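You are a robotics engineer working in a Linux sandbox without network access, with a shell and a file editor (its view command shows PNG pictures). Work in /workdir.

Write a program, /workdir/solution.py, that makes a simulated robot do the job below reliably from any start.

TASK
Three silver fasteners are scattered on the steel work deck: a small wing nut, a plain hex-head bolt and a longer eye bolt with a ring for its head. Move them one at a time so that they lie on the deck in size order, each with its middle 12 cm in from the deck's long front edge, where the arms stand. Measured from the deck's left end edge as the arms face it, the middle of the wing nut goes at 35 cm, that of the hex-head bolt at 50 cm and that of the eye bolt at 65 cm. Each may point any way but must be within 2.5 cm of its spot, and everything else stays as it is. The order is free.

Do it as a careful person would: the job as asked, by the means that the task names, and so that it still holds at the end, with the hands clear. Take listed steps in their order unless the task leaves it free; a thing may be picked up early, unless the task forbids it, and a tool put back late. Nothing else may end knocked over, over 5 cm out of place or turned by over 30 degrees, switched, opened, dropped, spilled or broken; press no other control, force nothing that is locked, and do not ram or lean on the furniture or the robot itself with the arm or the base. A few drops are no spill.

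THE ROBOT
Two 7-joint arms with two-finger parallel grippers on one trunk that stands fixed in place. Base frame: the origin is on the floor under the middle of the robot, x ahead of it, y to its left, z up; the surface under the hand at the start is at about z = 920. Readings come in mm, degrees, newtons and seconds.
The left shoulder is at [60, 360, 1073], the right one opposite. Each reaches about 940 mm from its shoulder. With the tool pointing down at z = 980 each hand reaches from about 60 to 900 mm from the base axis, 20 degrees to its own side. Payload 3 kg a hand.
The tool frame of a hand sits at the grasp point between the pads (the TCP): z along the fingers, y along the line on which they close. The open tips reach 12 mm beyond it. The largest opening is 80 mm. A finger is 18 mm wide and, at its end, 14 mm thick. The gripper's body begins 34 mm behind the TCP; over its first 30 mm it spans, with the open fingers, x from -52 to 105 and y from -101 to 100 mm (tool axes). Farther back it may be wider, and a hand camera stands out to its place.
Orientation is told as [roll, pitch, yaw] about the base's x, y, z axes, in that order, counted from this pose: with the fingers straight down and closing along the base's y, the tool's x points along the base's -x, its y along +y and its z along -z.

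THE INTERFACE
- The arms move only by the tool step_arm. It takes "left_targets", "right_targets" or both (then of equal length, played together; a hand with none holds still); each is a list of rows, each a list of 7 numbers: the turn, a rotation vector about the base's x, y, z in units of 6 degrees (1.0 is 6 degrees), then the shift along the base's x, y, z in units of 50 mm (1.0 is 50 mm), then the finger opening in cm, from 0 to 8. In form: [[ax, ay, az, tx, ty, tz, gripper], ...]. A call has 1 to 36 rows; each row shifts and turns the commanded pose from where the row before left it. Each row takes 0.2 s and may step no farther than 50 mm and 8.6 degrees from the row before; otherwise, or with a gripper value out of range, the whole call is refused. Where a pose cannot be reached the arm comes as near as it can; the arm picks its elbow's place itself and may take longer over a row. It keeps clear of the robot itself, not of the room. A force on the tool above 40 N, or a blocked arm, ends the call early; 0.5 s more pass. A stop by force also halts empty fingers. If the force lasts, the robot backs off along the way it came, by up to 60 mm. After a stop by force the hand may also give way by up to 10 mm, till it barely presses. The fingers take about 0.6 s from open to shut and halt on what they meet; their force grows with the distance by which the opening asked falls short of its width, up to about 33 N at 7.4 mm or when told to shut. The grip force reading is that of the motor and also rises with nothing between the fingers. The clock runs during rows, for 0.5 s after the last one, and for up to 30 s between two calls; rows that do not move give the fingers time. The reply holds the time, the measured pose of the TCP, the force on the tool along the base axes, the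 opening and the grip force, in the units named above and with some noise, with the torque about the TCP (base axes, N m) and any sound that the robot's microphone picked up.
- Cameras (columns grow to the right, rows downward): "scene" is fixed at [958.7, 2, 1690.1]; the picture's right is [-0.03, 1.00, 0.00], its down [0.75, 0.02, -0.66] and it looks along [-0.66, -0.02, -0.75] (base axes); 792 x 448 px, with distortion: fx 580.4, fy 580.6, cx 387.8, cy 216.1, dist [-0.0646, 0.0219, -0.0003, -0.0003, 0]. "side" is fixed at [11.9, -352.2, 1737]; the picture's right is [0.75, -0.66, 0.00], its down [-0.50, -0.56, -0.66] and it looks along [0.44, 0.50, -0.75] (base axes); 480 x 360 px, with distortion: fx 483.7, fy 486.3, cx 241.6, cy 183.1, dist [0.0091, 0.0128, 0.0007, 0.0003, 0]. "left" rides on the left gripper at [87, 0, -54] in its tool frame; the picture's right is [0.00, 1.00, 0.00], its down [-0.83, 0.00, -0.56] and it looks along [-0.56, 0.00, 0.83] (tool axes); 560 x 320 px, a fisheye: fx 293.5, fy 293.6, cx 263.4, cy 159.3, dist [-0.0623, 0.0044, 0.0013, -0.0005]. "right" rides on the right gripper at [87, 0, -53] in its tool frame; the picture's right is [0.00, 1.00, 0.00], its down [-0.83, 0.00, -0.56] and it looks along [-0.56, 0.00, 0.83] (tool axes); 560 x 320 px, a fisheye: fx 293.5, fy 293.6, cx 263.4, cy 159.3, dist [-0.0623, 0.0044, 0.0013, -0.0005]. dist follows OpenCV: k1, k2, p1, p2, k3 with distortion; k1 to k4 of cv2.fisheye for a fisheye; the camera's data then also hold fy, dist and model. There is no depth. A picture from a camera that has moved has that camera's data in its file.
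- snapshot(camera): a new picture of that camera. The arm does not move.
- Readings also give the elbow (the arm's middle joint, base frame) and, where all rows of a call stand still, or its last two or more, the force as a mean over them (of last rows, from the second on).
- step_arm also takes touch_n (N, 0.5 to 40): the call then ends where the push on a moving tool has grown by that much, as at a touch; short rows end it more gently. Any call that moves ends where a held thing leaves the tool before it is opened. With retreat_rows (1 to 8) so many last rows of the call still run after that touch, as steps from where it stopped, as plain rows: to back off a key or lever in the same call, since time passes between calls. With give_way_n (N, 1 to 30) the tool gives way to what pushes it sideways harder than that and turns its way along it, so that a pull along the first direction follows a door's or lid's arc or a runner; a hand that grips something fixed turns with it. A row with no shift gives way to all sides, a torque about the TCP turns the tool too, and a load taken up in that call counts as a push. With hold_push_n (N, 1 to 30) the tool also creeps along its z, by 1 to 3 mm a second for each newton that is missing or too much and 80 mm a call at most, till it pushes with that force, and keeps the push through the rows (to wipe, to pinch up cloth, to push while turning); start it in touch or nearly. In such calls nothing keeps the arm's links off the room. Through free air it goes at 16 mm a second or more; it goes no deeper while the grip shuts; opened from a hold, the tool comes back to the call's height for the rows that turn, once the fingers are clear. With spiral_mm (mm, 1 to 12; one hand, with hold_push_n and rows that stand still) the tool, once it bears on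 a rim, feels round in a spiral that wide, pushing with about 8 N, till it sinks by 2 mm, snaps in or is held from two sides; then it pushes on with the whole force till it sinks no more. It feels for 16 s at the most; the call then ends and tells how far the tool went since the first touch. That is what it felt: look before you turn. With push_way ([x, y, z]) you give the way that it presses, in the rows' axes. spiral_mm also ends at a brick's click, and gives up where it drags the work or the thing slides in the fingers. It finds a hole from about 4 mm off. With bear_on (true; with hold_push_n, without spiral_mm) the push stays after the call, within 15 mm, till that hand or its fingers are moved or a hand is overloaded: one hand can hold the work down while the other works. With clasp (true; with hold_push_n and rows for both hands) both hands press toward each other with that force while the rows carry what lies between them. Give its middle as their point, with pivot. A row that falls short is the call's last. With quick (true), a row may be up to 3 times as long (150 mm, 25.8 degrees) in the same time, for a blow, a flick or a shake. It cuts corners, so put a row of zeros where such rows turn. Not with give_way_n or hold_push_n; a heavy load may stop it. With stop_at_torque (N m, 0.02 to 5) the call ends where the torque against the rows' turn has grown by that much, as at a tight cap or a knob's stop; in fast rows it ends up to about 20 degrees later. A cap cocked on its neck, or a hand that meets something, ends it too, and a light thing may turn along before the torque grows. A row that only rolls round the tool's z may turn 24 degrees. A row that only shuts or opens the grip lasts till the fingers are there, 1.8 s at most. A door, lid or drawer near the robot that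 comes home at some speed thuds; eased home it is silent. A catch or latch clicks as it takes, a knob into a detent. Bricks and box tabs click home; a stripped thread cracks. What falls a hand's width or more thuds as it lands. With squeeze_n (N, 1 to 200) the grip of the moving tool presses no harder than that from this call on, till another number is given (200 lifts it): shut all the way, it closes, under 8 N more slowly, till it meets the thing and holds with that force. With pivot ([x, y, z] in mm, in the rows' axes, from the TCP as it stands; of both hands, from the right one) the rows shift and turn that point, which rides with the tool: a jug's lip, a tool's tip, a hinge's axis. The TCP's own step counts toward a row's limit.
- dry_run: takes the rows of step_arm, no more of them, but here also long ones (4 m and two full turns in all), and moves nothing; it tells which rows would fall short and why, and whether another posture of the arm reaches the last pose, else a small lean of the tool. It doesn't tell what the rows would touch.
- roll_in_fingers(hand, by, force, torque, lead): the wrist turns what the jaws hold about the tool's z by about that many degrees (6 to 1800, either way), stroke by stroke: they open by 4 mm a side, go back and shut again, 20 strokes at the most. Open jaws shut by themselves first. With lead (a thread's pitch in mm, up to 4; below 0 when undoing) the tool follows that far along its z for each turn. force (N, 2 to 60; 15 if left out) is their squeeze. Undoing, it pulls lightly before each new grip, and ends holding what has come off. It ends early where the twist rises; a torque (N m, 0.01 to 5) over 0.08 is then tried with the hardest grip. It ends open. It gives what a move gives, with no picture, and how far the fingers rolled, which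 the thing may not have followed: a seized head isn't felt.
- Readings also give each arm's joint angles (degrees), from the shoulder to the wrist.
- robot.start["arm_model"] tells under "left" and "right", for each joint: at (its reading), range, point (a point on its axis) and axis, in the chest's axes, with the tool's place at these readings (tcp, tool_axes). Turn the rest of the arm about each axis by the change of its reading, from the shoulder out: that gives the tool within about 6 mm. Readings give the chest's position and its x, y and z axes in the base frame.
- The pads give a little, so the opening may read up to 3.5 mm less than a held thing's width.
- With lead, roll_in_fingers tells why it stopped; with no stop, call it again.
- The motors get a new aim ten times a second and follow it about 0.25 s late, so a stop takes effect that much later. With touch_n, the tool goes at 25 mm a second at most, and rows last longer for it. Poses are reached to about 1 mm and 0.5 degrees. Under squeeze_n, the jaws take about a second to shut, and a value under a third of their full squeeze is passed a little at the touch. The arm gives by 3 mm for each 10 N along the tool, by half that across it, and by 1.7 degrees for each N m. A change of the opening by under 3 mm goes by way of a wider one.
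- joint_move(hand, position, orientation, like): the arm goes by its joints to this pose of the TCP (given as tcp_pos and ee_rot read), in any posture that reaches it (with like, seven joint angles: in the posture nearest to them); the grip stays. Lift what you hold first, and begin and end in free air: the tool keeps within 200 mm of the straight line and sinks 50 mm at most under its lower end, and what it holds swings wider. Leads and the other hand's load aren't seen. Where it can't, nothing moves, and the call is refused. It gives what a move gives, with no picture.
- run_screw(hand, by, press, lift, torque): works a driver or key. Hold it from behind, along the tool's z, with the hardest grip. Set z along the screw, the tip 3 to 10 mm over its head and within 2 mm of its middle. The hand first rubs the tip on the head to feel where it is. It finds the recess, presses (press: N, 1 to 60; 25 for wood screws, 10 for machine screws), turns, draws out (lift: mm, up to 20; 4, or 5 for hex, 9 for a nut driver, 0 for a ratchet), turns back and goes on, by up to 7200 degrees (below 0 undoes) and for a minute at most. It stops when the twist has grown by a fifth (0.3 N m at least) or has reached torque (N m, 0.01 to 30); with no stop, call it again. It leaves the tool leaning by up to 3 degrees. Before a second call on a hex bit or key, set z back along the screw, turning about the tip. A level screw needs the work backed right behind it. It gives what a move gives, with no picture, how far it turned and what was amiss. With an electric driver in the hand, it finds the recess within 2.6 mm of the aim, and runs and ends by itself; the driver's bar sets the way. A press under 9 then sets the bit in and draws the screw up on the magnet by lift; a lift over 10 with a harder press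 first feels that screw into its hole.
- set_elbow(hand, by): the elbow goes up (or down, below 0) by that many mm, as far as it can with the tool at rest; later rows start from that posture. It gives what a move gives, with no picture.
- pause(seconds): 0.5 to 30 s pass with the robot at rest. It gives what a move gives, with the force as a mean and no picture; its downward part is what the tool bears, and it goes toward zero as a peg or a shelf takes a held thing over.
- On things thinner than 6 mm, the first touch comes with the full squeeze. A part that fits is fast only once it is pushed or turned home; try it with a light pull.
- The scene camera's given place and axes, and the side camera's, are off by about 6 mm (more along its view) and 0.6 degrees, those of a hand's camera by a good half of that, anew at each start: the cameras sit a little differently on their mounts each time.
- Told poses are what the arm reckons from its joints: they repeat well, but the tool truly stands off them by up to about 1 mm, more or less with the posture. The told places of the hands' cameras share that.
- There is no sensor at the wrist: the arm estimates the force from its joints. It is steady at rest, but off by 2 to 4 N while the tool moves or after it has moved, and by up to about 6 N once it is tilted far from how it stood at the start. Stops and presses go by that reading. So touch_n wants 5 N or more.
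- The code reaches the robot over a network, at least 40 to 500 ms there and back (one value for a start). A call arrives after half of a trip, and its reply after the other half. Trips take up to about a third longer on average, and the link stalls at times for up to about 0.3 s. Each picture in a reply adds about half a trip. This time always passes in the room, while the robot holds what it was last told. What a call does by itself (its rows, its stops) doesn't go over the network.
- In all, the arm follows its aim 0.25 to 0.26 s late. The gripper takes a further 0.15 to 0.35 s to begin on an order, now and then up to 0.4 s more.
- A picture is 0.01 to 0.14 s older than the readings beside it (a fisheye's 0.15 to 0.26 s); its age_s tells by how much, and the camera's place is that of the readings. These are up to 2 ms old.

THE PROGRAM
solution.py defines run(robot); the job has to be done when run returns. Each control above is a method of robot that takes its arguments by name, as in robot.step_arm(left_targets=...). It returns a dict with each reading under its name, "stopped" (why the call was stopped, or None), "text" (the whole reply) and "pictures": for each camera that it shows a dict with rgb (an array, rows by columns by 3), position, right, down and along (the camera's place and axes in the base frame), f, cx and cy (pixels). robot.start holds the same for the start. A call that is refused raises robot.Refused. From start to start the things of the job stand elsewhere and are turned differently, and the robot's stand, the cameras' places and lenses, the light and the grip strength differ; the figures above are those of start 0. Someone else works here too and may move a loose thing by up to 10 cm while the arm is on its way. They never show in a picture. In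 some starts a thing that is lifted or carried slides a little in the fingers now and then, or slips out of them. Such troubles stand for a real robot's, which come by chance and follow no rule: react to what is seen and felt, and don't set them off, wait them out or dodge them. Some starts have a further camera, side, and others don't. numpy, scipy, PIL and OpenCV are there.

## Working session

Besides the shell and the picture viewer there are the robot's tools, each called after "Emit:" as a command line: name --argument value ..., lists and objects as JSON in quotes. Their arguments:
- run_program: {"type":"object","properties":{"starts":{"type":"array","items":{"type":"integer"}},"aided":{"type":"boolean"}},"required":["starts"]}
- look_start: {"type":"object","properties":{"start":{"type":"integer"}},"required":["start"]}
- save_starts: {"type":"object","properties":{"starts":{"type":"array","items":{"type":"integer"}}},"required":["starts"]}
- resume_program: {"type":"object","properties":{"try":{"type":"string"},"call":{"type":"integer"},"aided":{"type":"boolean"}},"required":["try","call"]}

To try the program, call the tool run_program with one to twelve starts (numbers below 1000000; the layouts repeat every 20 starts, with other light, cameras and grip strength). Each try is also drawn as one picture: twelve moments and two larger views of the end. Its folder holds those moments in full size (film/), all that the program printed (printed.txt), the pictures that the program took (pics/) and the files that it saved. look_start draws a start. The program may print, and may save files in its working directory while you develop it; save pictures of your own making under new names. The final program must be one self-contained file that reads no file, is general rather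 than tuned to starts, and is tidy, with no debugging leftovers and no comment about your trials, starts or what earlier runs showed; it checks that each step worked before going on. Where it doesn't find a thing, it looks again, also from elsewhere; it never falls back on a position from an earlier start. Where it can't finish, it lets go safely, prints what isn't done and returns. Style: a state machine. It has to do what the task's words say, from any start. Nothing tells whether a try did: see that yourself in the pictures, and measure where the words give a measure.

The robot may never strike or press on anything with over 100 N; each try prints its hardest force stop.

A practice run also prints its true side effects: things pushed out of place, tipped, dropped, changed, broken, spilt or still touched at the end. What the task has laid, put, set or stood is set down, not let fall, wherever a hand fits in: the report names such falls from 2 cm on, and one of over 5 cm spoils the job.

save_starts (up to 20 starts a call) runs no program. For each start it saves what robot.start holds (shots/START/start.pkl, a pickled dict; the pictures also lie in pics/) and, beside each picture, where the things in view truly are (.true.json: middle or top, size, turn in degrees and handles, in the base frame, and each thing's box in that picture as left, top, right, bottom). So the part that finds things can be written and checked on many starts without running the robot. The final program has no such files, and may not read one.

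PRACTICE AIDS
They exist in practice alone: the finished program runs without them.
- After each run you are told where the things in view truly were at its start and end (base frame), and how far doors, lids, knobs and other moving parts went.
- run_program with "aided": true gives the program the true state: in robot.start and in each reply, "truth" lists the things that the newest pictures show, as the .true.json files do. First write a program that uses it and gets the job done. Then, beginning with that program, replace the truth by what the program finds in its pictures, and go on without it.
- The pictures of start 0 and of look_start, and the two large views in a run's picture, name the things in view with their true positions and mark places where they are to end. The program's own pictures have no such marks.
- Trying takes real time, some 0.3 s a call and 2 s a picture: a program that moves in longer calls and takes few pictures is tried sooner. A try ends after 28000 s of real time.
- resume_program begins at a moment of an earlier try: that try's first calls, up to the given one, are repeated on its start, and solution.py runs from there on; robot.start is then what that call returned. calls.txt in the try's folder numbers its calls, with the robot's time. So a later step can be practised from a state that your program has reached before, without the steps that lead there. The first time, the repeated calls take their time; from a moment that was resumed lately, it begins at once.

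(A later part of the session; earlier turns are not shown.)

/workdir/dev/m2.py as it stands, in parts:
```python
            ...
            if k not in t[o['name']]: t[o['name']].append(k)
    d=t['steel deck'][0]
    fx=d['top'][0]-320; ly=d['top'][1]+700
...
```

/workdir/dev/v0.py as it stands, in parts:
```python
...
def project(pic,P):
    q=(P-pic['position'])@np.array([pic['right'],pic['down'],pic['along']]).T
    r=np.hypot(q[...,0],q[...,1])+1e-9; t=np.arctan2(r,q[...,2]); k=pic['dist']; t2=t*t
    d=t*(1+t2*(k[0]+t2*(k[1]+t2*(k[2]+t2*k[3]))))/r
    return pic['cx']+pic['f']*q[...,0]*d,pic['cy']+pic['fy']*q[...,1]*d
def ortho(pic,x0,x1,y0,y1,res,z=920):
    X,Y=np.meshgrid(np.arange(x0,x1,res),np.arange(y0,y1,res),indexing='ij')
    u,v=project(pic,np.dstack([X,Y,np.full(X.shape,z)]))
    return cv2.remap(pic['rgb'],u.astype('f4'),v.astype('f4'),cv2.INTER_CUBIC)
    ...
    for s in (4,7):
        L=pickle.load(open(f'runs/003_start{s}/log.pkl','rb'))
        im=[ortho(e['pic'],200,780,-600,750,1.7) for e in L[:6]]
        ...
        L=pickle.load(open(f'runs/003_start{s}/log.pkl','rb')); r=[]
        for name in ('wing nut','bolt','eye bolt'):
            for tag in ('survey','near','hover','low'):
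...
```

View /workdir/dev/a.png

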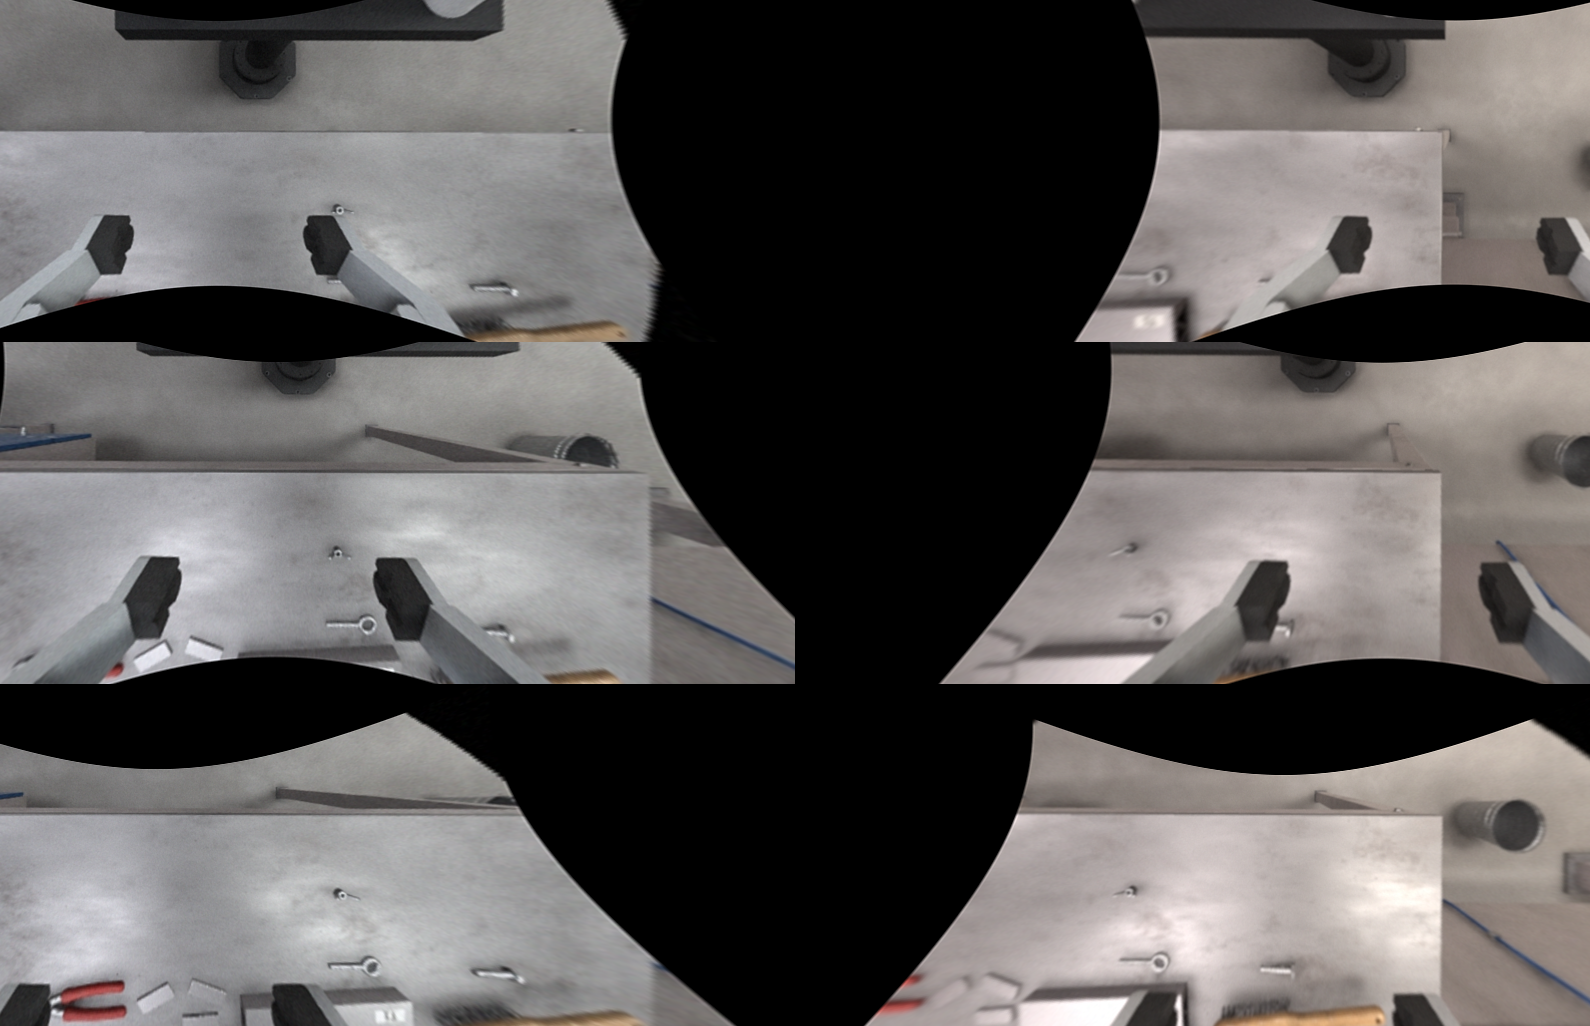

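View /workdir/dev/b.png

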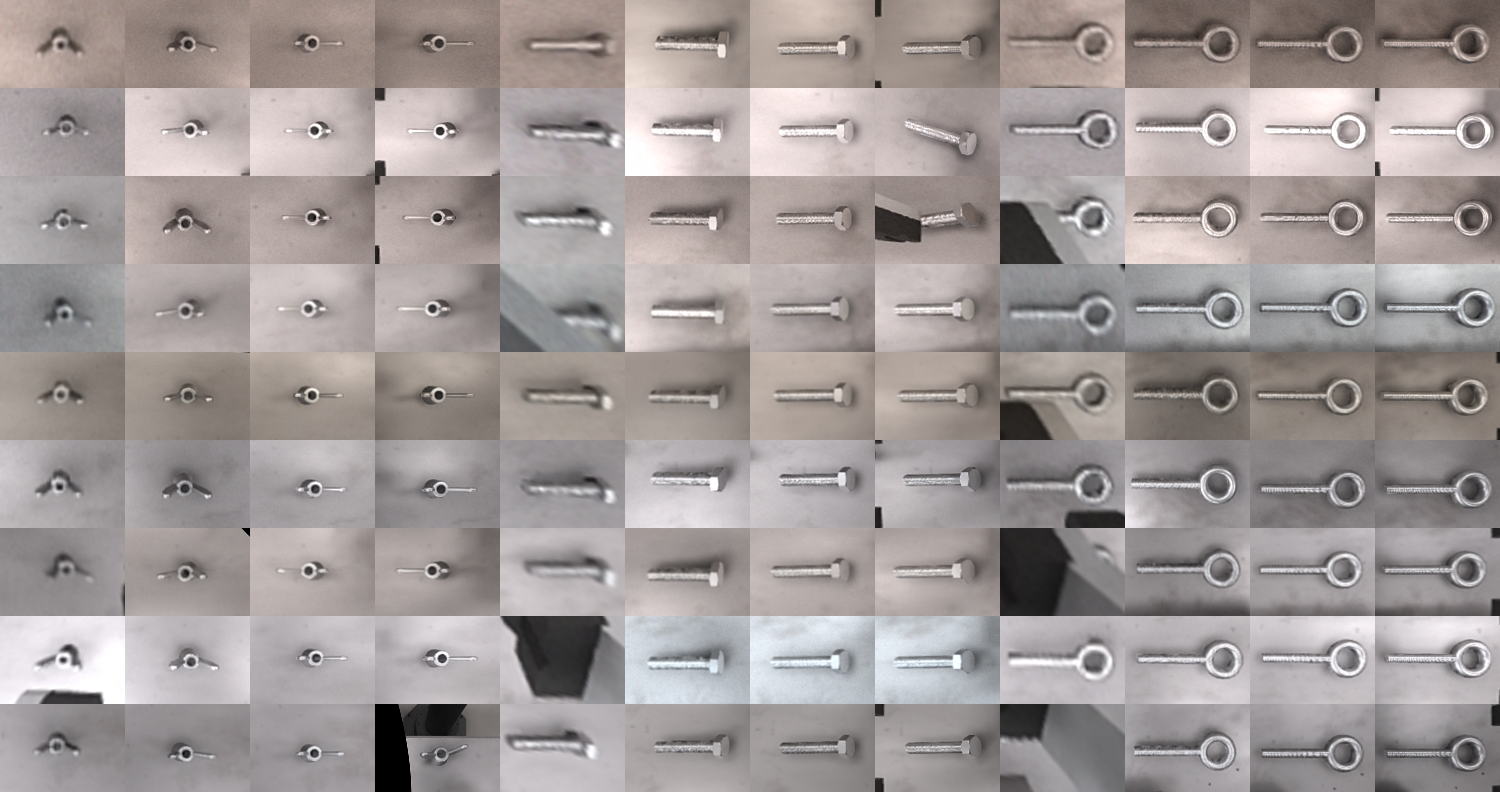

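```bash
cd /workdir; cat > dev/z.py <<'E'
import sys; sys.path.insert(0,'dev')
from v0 import *
ims=[]
def add(s,tag,name,z,w):
    L=pickle.load(open(f'runs/003_start{s}/log.pkl','rb'))
    e=[e for e in L if e['tag']==tag+' '+name][0]; c=e['truth'][name]['centre']
    res=w/250
    im=ortho(e['pic'],c[0]-w/2,c[0]+w/2,c[1]-w,c[1]+w,res,z)[:250,:500].copy()
    for k in range(-int(w),int(w)+1):
        if k%10==0: cv2.line(im,(int(250+k/res),0),(int(250+k/res),8),(255,0,0)); cv2.line(im,(0,int(125+k/res)),(8,int(125+k/res)),(255,0,0))
    cv2.putText(im,str(np.round((np.array(c)-e['pic']['position'])))+' z%d'%z,(10,240),0,0.5,(255,255,0))
    ims.append(im)
add(3,'near','wing nut',930,35);add(5,'low','wing nut',930,35);add(6,'near','wing nut',920,35)
add(4,'near','bolt',928,50);add(5,'low','bolt',928,50);add(5,'hover','eye bolt',924,50)
cv2.imwrite('dev/a.png',np.vstack([np.hstack(ims[:3]),np.hstack(ims[3:])])[:,:,::-1])
E
python3 dev/z.py
```

```text
(no output)
```

View /workdir/dev/a.png

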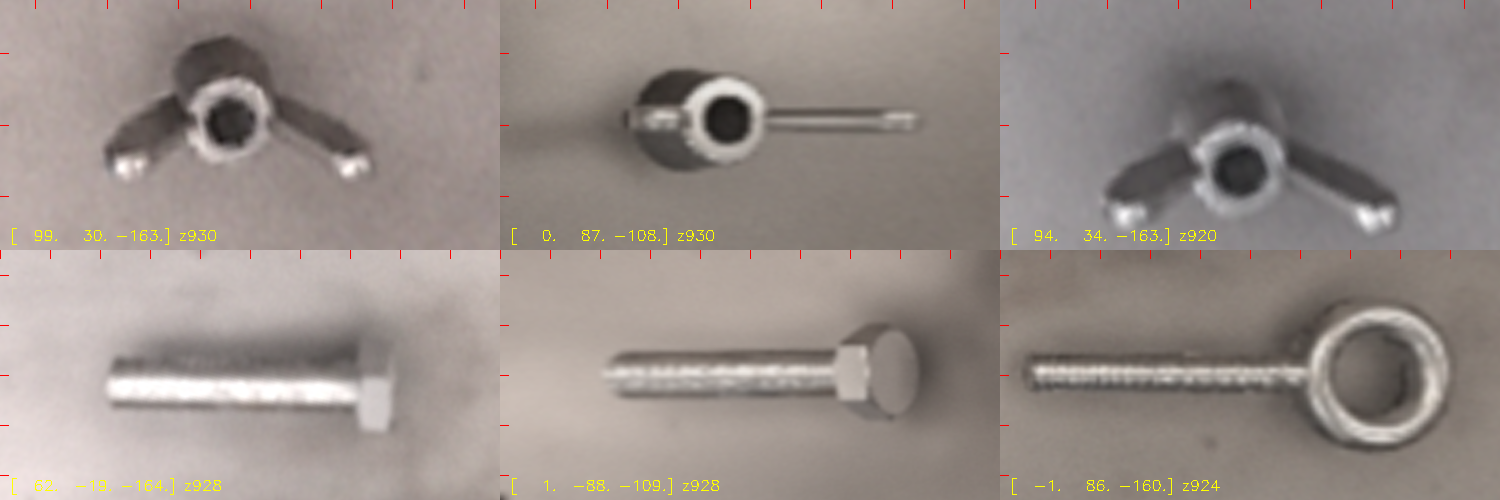

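```bash
cd /workdir; cat > dev/vis.py <<'E'
import math
from dataclasses import dataclass
import cv2
import numpy as np
from scipy.spatial.transform import Rotation

def circle(centre, radius, axis, sides=16):
    """Points of a circle round the x, y or z axis (0, 1 or 2)."""
    turn = np.arange(sides) * 2 * np.pi / sides
    points = np.tile(np.array(centre, float), (sides, 1))
    points[:, (axis + 1) % 3] += radius * np.cos(turn)
    points[:, (axis + 2) % 3] += radius * np.sin(turn)
    return points

def hull(*points):
    return np.vstack(points)

def resting(pieces, roll=0.0, pitch=0.0):
    turn = Rotation.from_euler("xy", [roll, pitch], degrees=True)
    pieces = [(turn.apply(points), shade) for points, shade in pieces]
    every = np.vstack([points for points, _ in pieces])
    origin = (every.min(0) + every.max(0)) / 2
    origin[2] = every[:, 2].min()
    return [(points - origin, shade) for points, shade in pieces]

def wing_nut():
    outline = [(5.5, 4), (12, 7.5), (17.5, 12), (19, 16), (17, 19), (13, 17.5), (5.5, 10)]
    wings = [np.array([(side * x, y, z) for x, z in outline for y in (-1.5, 1.5)]) for side in (-1, 1)]
    top = circle((0, 0, 10), 6, 2)
    return [(hull(circle((0, 0, 0), 7.5, 2), top), 0.6), (wings[0], 0.6), (wings[1], 0.6),
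            (top, 1.5), (circle((0, 0, 10), 3.5, 2), 0.4)]

def hex_bolt():
    return [(hull(circle((-29, 0, 0), 5, 0), circle((22, 0, 0), 5, 0)), 0.6),
            (hull(circle((-29, 0, 2.5), 2.2, 0), circle((22, 0, 2.5), 2.2, 0)), 1.5),
            (hull(circle((22, 0, 0), 9.8, 0, 6), circle((29, 0, 0), 9.8, 0, 6)), 0.7)]

def eye_bolt():
    pieces = []
    for radius, height, shade in ((3.8, 0, 0.6), (1.7, 2, 1.5)):
        pieces.append((hull(circle((-42.5, 0, height), radius, 0, 8), circle((14, 0, height), radius, 0, 8)), shade))
        cuts = [Rotation.from_euler("z", a, degrees=True).apply(circle((11.5, 0, height), radius, 1, 8)) + (27.2, 0, 0)
                for a in range(0, 361, 20)]
        pieces += [(hull(a, b), shade) for a, b in zip(cuts, cuts[1:])]
    return pieces

SHAPES = {"wing nut": [resting(wing_nut())], "bolt": [resting(hex_bolt())], "eye bolt": [resting(eye_bolt())]}
EPS = 0.03
SIG = 0.8
SIG2 = 0.8
RIM = 6

def edge_field(log_grey, res):
    smooth = cv2.GaussianBlur(log_grey, (0, 0), max(SIG / res, 0.6))
    gx = cv2.Sobel(smooth, cv2.CV_32F, 0, 1, scale=1 / (8 * res))
    gy = cv2.Sobel(smooth, cv2.CV_32F, 1, 0, scale=1 / (8 * res))
    norm = gx * gx + gy * gy + EPS ** 2
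    return cv2.GaussianBlur(np.dstack([(gx * gx - gy * gy) / norm, 2 * gx * gy / norm]), (0, 0), SIG2 / res)

class View:
    def __init__(self, pic, height):
        self.pic = pic
        self.height = height
        self.eye = np.array(pic["position"], float)
        self.axes = np.array([pic["right"], pic["down"], pic["along"]], float)
        self.grey = np.log(cv2.cvtColor(np.ascontiguousarray(pic["rgb"]), cv2.COLOR_RGB2GRAY).astype(np.float32) + 10)

    def pixels(self, points):
        pic = self.pic
        q = (points - self.eye) @ self.axes.T
        off = np.hypot(q[..., 0], q[..., 1]) + 1e-9
        angle = np.arctan2(off, q[..., 2])
        scale = angle * np.polyval([*pic["dist"][3::-1], 1], angle ** 2) / off
        u = pic["cx"] + pic["f"] * q[..., 0] * scale
        v = pic["cy"] + pic["fy"] * q[..., 1] * scale
        rows, cols = self.grey.shape
        seen = (u > 1) & (u < cols - 2) & (v > 1) & (v < rows - 2) & (angle < 0.95) & (q[..., 1] < 0.24 * q[..., 2])
        return u, v, seen

    def sample(self, xy, lift=0.0):
        u, v, seen = self.pixels(np.dstack([xy, np.full(xy.shape[:2], self.height + lift)]))
        return cv2.remap(self.grey, u.astype(np.float32), v.astype(np.float32), cv2.INTER_CUBIC, borderMode=cv2.BORDER_REPLICATE), seen

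    def template(self, shape, centre, yaw, res):
        """Edge field of a shape standing at centre, its footprint, and the offset of its first pixel."""
        c, s = math.cos(math.radians(yaw)), math.sin(math.radians(yaw))
        turn = np.array([[c, s], [-s, c]])
        foot = centre - self.eye[:2]
        above = self.eye[2] - self.height
        flat = [(foot + p[:, :2] @ turn) * ((above - LIFT) / (above - p[:, 2:])) - foot for p, _ in shape]
        every = np.vstack(flat)
        first = np.floor((every.min(0) - RIM) / res).astype(int)
        size = np.ceil((every.max(0) + RIM) / res).astype(int) - first + 1
        drawn = np.full(size, 128, np.uint8)
        for points, (_, shade) in zip(flat, shape):
            corners = cv2.convexHull(np.round((points / res - first)[:, ::-1] * 16).astype(np.int32))
            cv2.fillConvexPoly(drawn, corners, int(128 * shade), cv2.LINE_AA, 4)
        k = 2 * int(RIM / res) + 1
        around = cv2.dilate((drawn != 128).astype(np.float32), cv2.getStructuringElement(cv2.MORPH_ELLIPSE, (k, k)))
        return edge_field(np.log(drawn.astype(np.float32)), res), around, first

    def match(self, deck, shape, centre, reach, yaws, res):
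        half = int((reach + 70) / res)
        n = int(reach / res)
        steps = np.arange(-half, half + 1) * res
        xy = centre + np.dstack(np.meshgrid(steps, steps, indexing="ij"))
        grey, seen = self.sample(xy, LIFT)
        field = edge_field(grey, res) * (seen & deck(xy))[..., None].astype(np.float32)
        energy = (field ** 2).sum(2)
        best = (0.0, centre, 0.0)
        if energy.sum() * res * res < 20:
            return best
        for yaw in yaws:
            model, around, first = self.template(shape, centre, yaw, res)
            lo = half - n + first
            hi = half + n + first + around.shape
            if lo.min() < 0 or hi.max() > 2 * half + 1:
                continue
            window = np.s_[lo[0]:hi[0], lo[1]:hi[1]]
            own = float((model ** 2).sum())
            there = cv2.matchTemplate(energy[window], around, cv2.TM_CCORR)
            score = cv2.matchTemplate(field[window], model, cv2.TM_CCORR) / np.sqrt(own * (np.maximum(there, 0) + FLOOR * own))
            at = np.unravel_index(score.argmax(), score.shape)
            if score[at] > best[0]:
                best = (float(score[at]), centre + (np.array(at) - n) * res, float(yaw))
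        return best
LIFT = 6.0
FLOOR = 0.05
E
cat > dev/ev.py <<'E'
import sys,pickle,glob,time; sys.path.insert(0,'dev')
import vis; from vis import *
cv2.setNumThreads(1)
for a in sys.argv[1:]:
    k,v=a.split('='); setattr(vis,k,float(v))
res={}
t0=time.time()
for f in sorted(glob.glob('runs/003_start*/log.pkl')):
    L=pickle.load(open(f,'rb'))
    d=L[5]['truth']['steel deck']['top']; fx,ly=d[0]-360,d[1]+750
    deck=lambda xy:(xy[...,0]>fx+5)&(xy[...,1]<ly-5)
    done=set()
    for i,e in enumerate(L):
        tag=e['tag'].split(' ')[0]
        if tag in('held','after') or (tag!='survey' and e['tag'] in done): continue
        done.add(e['tag'])
        V=View(e['pic'],920.)
        for name in SHAPES:
            if tag!='survey' and not e['tag'].split(' ',1)[1]==name: continue
            t=e['truth'][name]; c=np.array(t['centre'][:2])
            if tag=='survey' and (i<4 or abs(c[1]-V.eye[1])>200): continue
            if not V.pixels(np.array([*c,925.]))[2]: continue
            sc=[]
            for m in SHAPES:
                b=V.match(deck,SHAPES[m][0],c,30,range(0,180 if m=='wing nut' else 360,10),1.5)
                b=V.match(deck,SHAPES[m][0],b[1],4,b[2]+np.arange(-8,9,2),0.75)
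                sc.append(b[0])
                if m==name: err=b[1]-c; ye=(b[2]-t['yaw']+90)%180-90
            res.setdefault((name,tag),[]).append(sc+[*err,ye])
np.set_printoptions(precision=2,suppress=True,linewidth=150)
for k,v in sorted(res.items()):
    v=np.array(v); i=list(SHAPES).index(k[0])
    print(k,len(v),'own min/med',v[:,i].min().round(2),np.median(v[:,i]).round(2),'max all',v[:,:3].max(0),'maxerr',np.abs(v[:,3:]).max(0))
print(time.time()-t0)
E
python3 dev/ev.py
python3 - <<'E'
import pickle,numpy as np
for i in range(0,20,3):
    s=pickle.load(open(f'/workdir/shots/{i}/start.pkl','rb'))
    for h in ('left','right'):
        p=s['pictures'][h]; print(i,h,np.round(p['position']-s[h+'_tcp_pos'],1),p['along'],p['f'],p['cx'],p['cy'],p['rgb'].shape,p['model'],end=' | ')
    print()
E
```

```text
('bolt', 'hover') 10 own min/med 0.7 0.76 max all [0.36 0.77 0.59] maxerr [3.75 8.25 2.  ]
('bolt', 'low') 10 own min/med 0.47 0.72 max all [0.4  0.75 0.6 ] maxerr [6.75 9.75 2.  ]
('bolt', 'near') 10 own min/med 0.68 0.7 max all [0.39 0.75 0.54] maxerr [12.  10.5  8. ]
('bolt', 'survey') 9 own min/med 0.61 0.66 max all [0.44 0.78 0.59] maxerr [10.5  12.75 12.  ]
('eye bolt', 'hover') 10 own min/med 0.76 0.82 max all [0.37 0.7  0.84] maxerr [3.75 3.75 2.  ]
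('eye bolt', 'low') 10 own min/med 0.71 0.76 max all [0.35 0.68 0.81] maxerr [3.75 5.25 4.  ]
('eye bolt', 'near') 10 own min/med 0.75 0.77 max all [0.35 0.71 0.79] maxerr [5.25 4.5  2.  ]
('eye bolt', 'survey') 5 own min/med 0.8 0.82 max all [0.33 0.66 0.88] maxerr [5.25 3.75 0.  ]
('wing nut', 'hover') 10 own min/med 0.61 0.68 max all [0.71 0.38 0.38] maxerr [4.5 4.5 4. ]
('wing nut', 'low') 10 own min/med 0.25 0.69 max all [0.73 0.38 0.41] maxerr [21.    9.75 69.  ]
('wing nut', 'near') 10 own min/med 0.52 0.6 max all [0.64 0.4  0.37] maxerr [ 3.75  4.5  10.  ]
('wing nut', 'survey') 4 own min/med 0.56 0.66 max all [0.73 0.43 0.29] maxerr [3.   2.25 4.  ]
19.369571447372437
0 left [-85.3   0.1  52.4] [ 5.607e-01 -3.000e-04 -8.280e-01] 293.5 263.4 159.3 (320, 560, 3) fisheye | 0 right [-86.3  -0.5  53.1] [ 0.5599 -0.     -0.8286] 293.5 263.4 159.3 (320, 560, 3) fisheye | 
3 left [-86.3   0.9  52.4] [ 0.5634 -0.0021 -0.8262] 293.5 263.4 159.3 (320, 560, 3) fisheye | 3 right [-86.1  -0.1  53.4] [ 0.5612 -0.0011 -0.8277] 293.5 263.4 159.3 (320, 560, 3) fisheye | 
6 left [-86.9   1.1  52.6] [ 5.633e-01  4.000e-04 -8.263e-01] 293.5 263.4 159.3 (320, 560, 3) fisheye | 6 right [-86.2   0.3  53. ] [ 0.5629  0.0013 -0.8265] 293.5 263.4 159.3 (320, 560, 3) fisheye | 
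9 left [-86.7   1.1  52.8] [ 5.624e-01 -1.000e-04 -8.268e-01] 293.5 263.4 159.3 (320, 560, 3) fisheye | 9 right [-86.6   0.3  53. ] [ 0.5642 -0.0009 -0.8256] 293.5 263.4 159.3 (320, 560, 3) fisheye | 
12 left [-85.7   1.2  52.9] [ 0.5611 -0.0038 -0.8278] 293.5 263.4 159.3 (320, 560, 3) fisheye | 12 right [-87.2  -0.4  52.2] [ 0.5623 -0.0025 -0.8269] 293.5 263.4 159.3 (320, 560, 3) fisheye | 
15 left [-87.3  -0.2  53. ] [ 5.602e-01 -5.000e-04 -8.283e-01] 293.5 263.4 159.3 (320, 560, 3) fisheye | 15 right [-86.8   0.6  53.2] [ 5.603e-01 -2.000e-04 -8.283e-01] 293.5 263.4 159.3 (320, 560, 3) fisheye | 
18 left [-86.8   1.1  52.4] [ 5.621e-01 -6.000e-04 -8.270e-01] 293.5 263.4 159.3 (320, 560, 3) fisheye | 18 right [-86.2   0.1  53.2] [ 0.5607  0.0016 -0.828 ] 293.5 263.4 159.3 (320, 560, 3) fisheye | 
```

```bash
cd /workdir; python3 - <<'E'
s=open('dev/vis.py').read()
s=s.replace('''LIFT = 6.0''','''    def zones(self, deck, shape, centre, yaw, res=0.75):
        model, around, first = self.template(shape, centre, yaw, res)
        offset = (np.dstack(np.indices(around.shape)) + first) * res
        grey, seen = self.sample(centre + offset, LIFT)
        field = edge_field(grey, res) * (seen & deck(centre + offset))[..., None]
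        along = offset @ [math.cos(math.radians(yaw)), math.sin(math.radians(yaw))]
        cuts = np.linspace(along[around > 0].min(), along[around > 0].max(), 4)
        out = []
        for a, b in zip(cuts, cuts[1:]):
            z = (around > 0) & (along >= a) & (along <= b)
            own = (model[z] ** 2).sum()
            out.append(float((model[z] * field[z]).sum() / np.sqrt(own * ((field[z] ** 2).sum() + FLOOR * own))))
        return out
LIFT = 6.0''')
open('dev/vis.py','w').write(s)
s=open('dev/ev.py').read()
s=s.replace("sc.append(b[0])","z=V.zones(deck,SHAPES[m][0],b[1],b[2]); sc.append(min(z))")
s=s.replace("            res.setdefault","            if np.abs(err).max()>5.5 or sc[list(SHAPES).index(name)]<0.4: print(f[5:15],e['tag'],name,e['cam'],err,ye,np.round(sc,2),t['yaw'],np.round(c-V.eye[:2]))\n            res.setdefault")
open('dev/ev.py','w').write(s)
E
python3 dev/ev.py
```

```text
003_start0 near bolt bolt left [ -8.25 -10.5 ] 2.0 [ 0.03  0.46 -0.  ] -90.0 [104.  51.]
003_start1 near bolt bolt left [-9.    9.75] 2.0 [ 0.12  0.46 -0.07] -90.0 [ 98. -44.]
003_start1 hover bolt bolt left [3.75 7.5 ] 0.0 [0.06 0.43 0.39] -90.0 [ -1. -86.]
003_start1 low bolt bolt left [3.   8.25] 2.0 [0.28 0.4  0.38] -90.0 [ -0. -86.]
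003_start2 survey bolt left [-10.5  -11.25] 2.0 [ 0.05  0.45 -0.04] -90.0 [155.  67.]
003_start2 near bolt bolt left [-9.   4.5] 2.0 [-0.13  0.5   0.02] -90.0 [ 68. -28.]
003_start2 hover bolt bolt left [-0.75  6.75] 0.0 [0.2  0.44 0.39] -90.0 [  1. -87.]
003_start2 near wing nut wing nut left [-3.   4.5] 4.0 [0.2  0.08 0.03] -90.0 [ 28. -80.]
003_start3 survey bolt left [ -6.75 -12.75] 4.0 [ 0.09  0.41 -0.01] -90.0 [170.  56.]
003_start3 near bolt bolt left [-8.25  4.5 ] 4.0 [-0.11  0.53  0.03] -90.0 [ 63. -64.]
003_start3 low bolt bolt left [6.75 9.75] 2.0 [0.11 0.   0.  ] -84.0 [ -46. -121.]
003_start5 near bolt bolt left [-6.  6.] 2.0 [-0.18  0.5   0.01] -90.0 [ 64. -74.]
003_start5 low bolt bolt left [0. 6.] 0.0 [0.21 0.47 0.38] -90.0 [  1. -88.]
003_start5 near wing nut wing nut right [-2.25  0.  ] 2.0 [0.38 0.05 0.05] -90.0 [48. -1.]
003_start6 near wing nut wing nut right [ 0.   -3.75] -4.0 [0.24 0.1  0.02] -90.0 [94. 34.]
003_start6 near bolt bolt left [-12.     8.25] 4.0 [0.04 0.46 0.11] -90.0 [ 72. -88.]
003_start6 hover bolt bolt left [-3.    8.25] 0.0 [0.16 0.45 0.42] -90.0 [  1. -88.]
003_start6 low bolt bolt left [-3.75  9.  ] 2.0 [0.16 0.47 0.38] -90.0 [  0. -87.]
003_start7 near bolt bolt left [-6.   4.5] 4.0 [-0.11  0.45  0.02] -90.0 [ 65. -57.]
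003_start7 near wing nut wing nut left [-0.75 -0.75] 6.0 [0.31 0.12 0.01] -90.0 [ 42. -46.]
003_start8 survey bolt left [-5.25  5.25] -2.0 [ 0.    0.3  -0.01] -90.0 [ 288. -144.]
003_start8 survey wing nut right [0.75 1.5 ] -2.0 [ 0.29 -0.1  -0.01] -90.0 [169.  17.]
003_start9 survey bolt left [-9.75 -0.75] 10.0 [ 0.07  0.45 -0.08] -90.0 [189.  17.]
003_start9 near bolt bolt left [-2.25  7.5 ] -2.0 [0.19 0.46 0.4 ] -90.0 [ 36. -88.]
003_start9 hover bolt bolt left [0.   8.25] 0.0 [0.2  0.47 0.38] -90.0 [  0. -88.]
003_start9 low bolt bolt left [-0.75  9.75] 2.0 [0.23 0.42 0.34] -90.0 [  0. -88.]
003_start9 near wing nut wing nut right [ 3.75 -4.5 ] -2.0 [0.39 0.08 0.15] -90.0 [33. 98.]
003_start9 low wing nut wing nut right [21.   -9.75] 69.0 [0.21 0.34 0.32] -79.0 [-39.  26.]
('bolt', 'hover') 10 own min/med 0.41 0.45 max all [0.25 0.49 0.44] maxerr [3.75 8.25 2.  ]
('bolt', 'low') 10 own min/med 0.0 0.46 max all [0.28 0.53 0.38] maxerr [6.75 9.75 2.  ]
('bolt', 'near') 10 own min/med 0.41 0.46 max all [0.19 0.53 0.4 ] maxerr [12.  10.5  8. ]
('bolt', 'survey') 9 own min/med 0.3 0.45 max all [0.39 0.61 0.4 ] maxerr [10.5  12.75 12.  ]
('eye bolt', 'hover') 10 own min/med 0.67 0.78 max all [0.25 0.42 0.83] maxerr [3.75 3.75 2.  ]
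('eye bolt', 'low') 10 own min/med 0.63 0.74 max all [0.22 0.4  0.79] maxerr [3.75 5.25 4.  ]
('eye bolt', 'near') 10 own min/med 0.6 0.72 max all [0.32 0.5  0.79] maxerr [5.25 4.5  2.  ]
('eye bolt', 'survey') 5 own min/med 0.73 0.79 max all [0.24 0.3  0.86] maxerr [5.25 3.75 0.  ]
('wing nut', 'hover') 10 own min/med 0.43 0.55 max all [0.61 0.3  0.29] maxerr [4.5 4.5 4. ]
('wing nut', 'low') 10 own min/med 0.21 0.59 max all [0.64 0.34 0.32] maxerr [21.    9.75 69.  ]
('wing nut', 'near') 10 own min/med 0.2 0.42 max all [0.51 0.22 0.2 ] maxerr [ 3.75  4.5  10.  ]
('wing nut', 'survey') 4 own min/med 0.29 0.56 max all [0.71 0.11 0.17] maxerr [3.   2.25 4.  ]
34.884490728378296
```

```bash
cd /workdir; cat > dev/show.py <<'E'
import sys,pickle; sys.path.insert(0,'dev')
import vis; from vis import *
def col(f):
    a=np.arctan2(f[...,1],f[...,0]); m=np.clip(np.hypot(f[...,0],f[...,1]),0,1)
    return cv2.cvtColor(np.dstack([(a/np.pi*90)%180,np.full(m.shape,255),m*255]).astype(np.uint8),cv2.COLOR_HSV2BGR)
rows=[]
for s,tag,name in ((0,'near','bolt'),(6,'hover','bolt'),(6,'near','wing nut'),(2,'hover','wing nut')):
    L=pickle.load(open(f'runs/003_start{s}/log.pkl','rb'))
    e=[e for e in L if e['tag']==tag+' '+name][0]; c=np.array(e['truth'][name]['centre'][:2]); V=View(e['pic'],920.)
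    res=0.5
    m,ar,first=V.template(SHAPES[name][0],c,90,res)
    off=(np.dstack(np.indices(ar.shape))+first)*res
    g,seen=V.sample(c+off,vis.LIFT)
    r=np.hstack([cv2.cvtColor(np.clip(np.exp(g)-10,0,255).astype('u1'),8),col(edge_field(g,res)),col(m)])
    r=cv2.resize(r,None,fx=2,fy=2); o=np.zeros((r.shape[0],1100,3),'u1'); o[:,:r.shape[1]]=r[:,:1100]; rows.append(o)
cv2.imwrite('dev/a.png',np.vstack(rows))
E
python3 dev/show.py
```

```text
(no output)
```

View /workdir/dev/a.png

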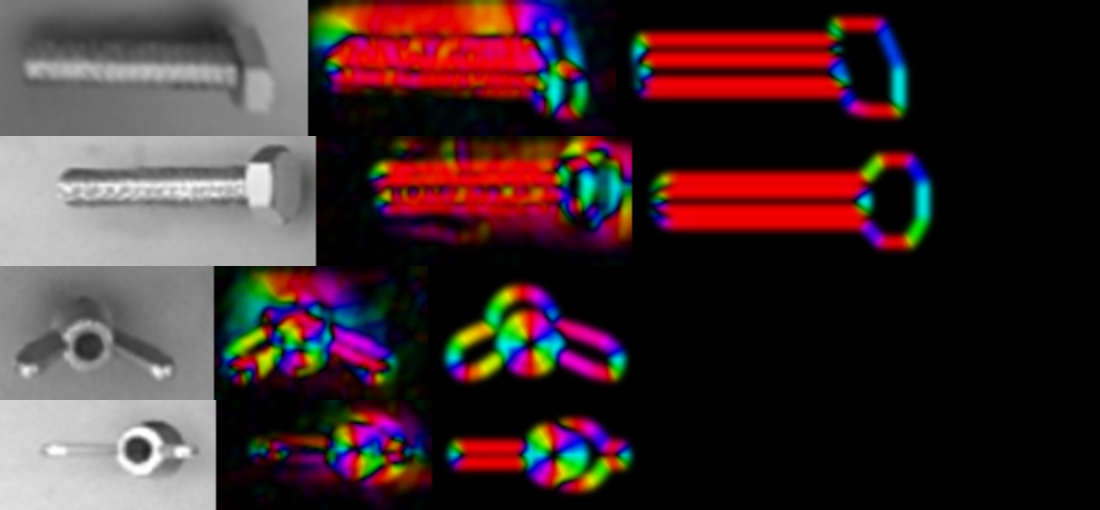

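```bash
cd /workdir; python3 - <<'E'
s=open('dev/vis.py').read()
s=s.replace("max(SIG / res, 0.6))\n","max(SIG / res, 0.6)) - cv2.GaussianBlur(log_grey, (0, 0), WIDE / res)\n")
s=s.replace("RIM = 6","RIM = 6\nWIDE = 2.0")
s=s.replace("EPS = 0.03","EPS = 0.02")
s=s.replace('''            (hull(circle((22, 0, 0), 9.8, 0, 6), circle((29, 0, 0), 9.8, 0, 6)), 0.7)]''','''            (head, 0.8), (head[head[:, 2] > 8], 1.3)]''')
s=s.replace('''def hex_bolt():
''','''def hex_bolt():
    head = hull(circle((22, 0, 0), 9.6, 0, 6), circle((28.5, 0, 0), 9.6, 0, 6))
''')
open('dev/vis.py','w').write(s)
s=open('dev/ev.py').read()
s=s.replace("<0.4: print","<0.0: print").replace("        V=View","        if tag=='low' and np.abs(np.array(e['truth'][e['tag'][4:]]['centre'][:2])-e['st'][e['cam']+'_tcp_pos'][:2]).max()>8: continue\n        V=View")
s=s.replace("sc.append(min(z))","sc.append(math.sqrt(max(min(z),0)*b[0]))")
open('dev/ev.py','w').write(s)
E
python3 dev/ev.py > dev/o1 & python3 dev/ev.py WIDE=1.4 EPS=0.012 > dev/o2; wait; cat dev/o1; tail -13 dev/o2
```

```text
003_start0 near bolt bolt left [-0.75 -9.  ] 0.0 [0.05 0.64 0.07] -90.0 [104.  51.]
003_start2 survey bolt left [ -5.25 -11.25] -2.0 [0.04 0.57 0.  ] -90.0 [155.  67.]
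003_start3 survey bolt left [ -0.75 -12.75] -2.0 [0.02 0.53 0.  ] -90.0 [170.  56.]
003_start9 survey bolt left [-4.5 -9. ] 0.0 [0.   0.51 0.15] -90.0 [189.  17.]
('bolt', 'hover') 10 own min/med 0.69 0.73 max all [0.43 0.76 0.42] maxerr [3.75 3.75 2.  ]
('bolt', 'low') 8 own min/med 0.67 0.72 max all [0.4  0.74 0.43] maxerr [3.75 4.5  2.  ]
('bolt', 'near') 10 own min/med 0.64 0.67 max all [0.22 0.72 0.22] maxerr [5.25 9.   2.  ]
('bolt', 'survey') 9 own min/med 0.51 0.63 max all [0.37 0.79 0.15] maxerr [ 5.25 12.75  2.  ]
('eye bolt', 'hover') 10 own min/med 0.78 0.85 max all [0.36 0.55 0.89] maxerr [4.5 3.  2. ]
('eye bolt', 'low') 10 own min/med 0.72 0.76 max all [0.39 0.55 0.85] maxerr [3.75 3.75 0.  ]
('eye bolt', 'near') 10 own min/med 0.77 0.84 max all [0.27 0.62 0.86] maxerr [3.   3.75 2.  ]
('eye bolt', 'survey') 5 own min/med 0.8 0.86 max all [0.34 0.48 0.89] maxerr [5.25 3.75 2.  ]
('wing nut', 'hover') 10 own min/med 0.55 0.62 max all [0.7  0.13 0.16] maxerr [4.5  3.75 2.  ]
('wing nut', 'low') 9 own min/med 0.6 0.63 max all [0.68 0.25 0.25] maxerr [3.75 5.25 2.  ]
('wing nut', 'near') 10 own min/med 0.41 0.54 max all [0.64 0.13 0.12] maxerr [3.75 3.75 6.  ]
('wing nut', 'survey') 4 own min/med 0.51 0.57 max all [0.64 0.08 0.18] maxerr [ 3.    2.25 12.  ]
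27.20364212989807
('bolt', 'hover') 10 own min/med 0.72 0.76 max all [0.4  0.77 0.29] maxerr [3.75 3.75 0.  ]
('bolt', 'low') 8 own min/med 0.7 0.73 max all [0.43 0.77 0.41] maxerr [3.75 4.5  2.  ]
('bolt', 'near') 10 own min/med 0.49 0.67 max all [0.34 0.74 0.2 ] maxerr [6.   9.75 2.  ]
('bolt', 'survey') 9 own min/med 0.33 0.56 max all [0.39 0.8  0.16] maxerr [ 5.25 12.75  6.  ]
('eye bolt', 'hover') 10 own min/med 0.72 0.82 max all [0.37 0.58 0.87] maxerr [4.5 3.  2. ]
('eye bolt', 'low') 10 own min/med 0.68 0.72 max all [0.38 0.57 0.83] maxerr [4.5  3.75 2.  ]
('eye bolt', 'near') 10 own min/med 0.72 0.8 max all [0.19 0.65 0.84] maxerr [3.   3.75 2.  ]
('eye bolt', 'survey') 5 own min/med 0.77 0.83 max all [0.32 0.5  0.88] maxerr [5.25 3.75 2.  ]
('wing nut', 'hover') 10 own min/med 0.54 0.61 max all [0.69 0.15 0.2 ] maxerr [3.75 3.75 2.  ]
('wing nut', 'low') 9 own min/med 0.59 0.62 max all [0.69 0.21 0.06] maxerr [3.75 5.25 2.  ]
('wing nut', 'near') 10 own min/med 0.5 0.62 max all [0.65 0.13 0.11] maxerr [3.75 3.75 6.  ]
('wing nut', 'survey') 4 own min/med 0.43 0.6 max all [0.67 0.11 0.16] maxerr [2.25 3.   4.  ]
27.708579778671265
```

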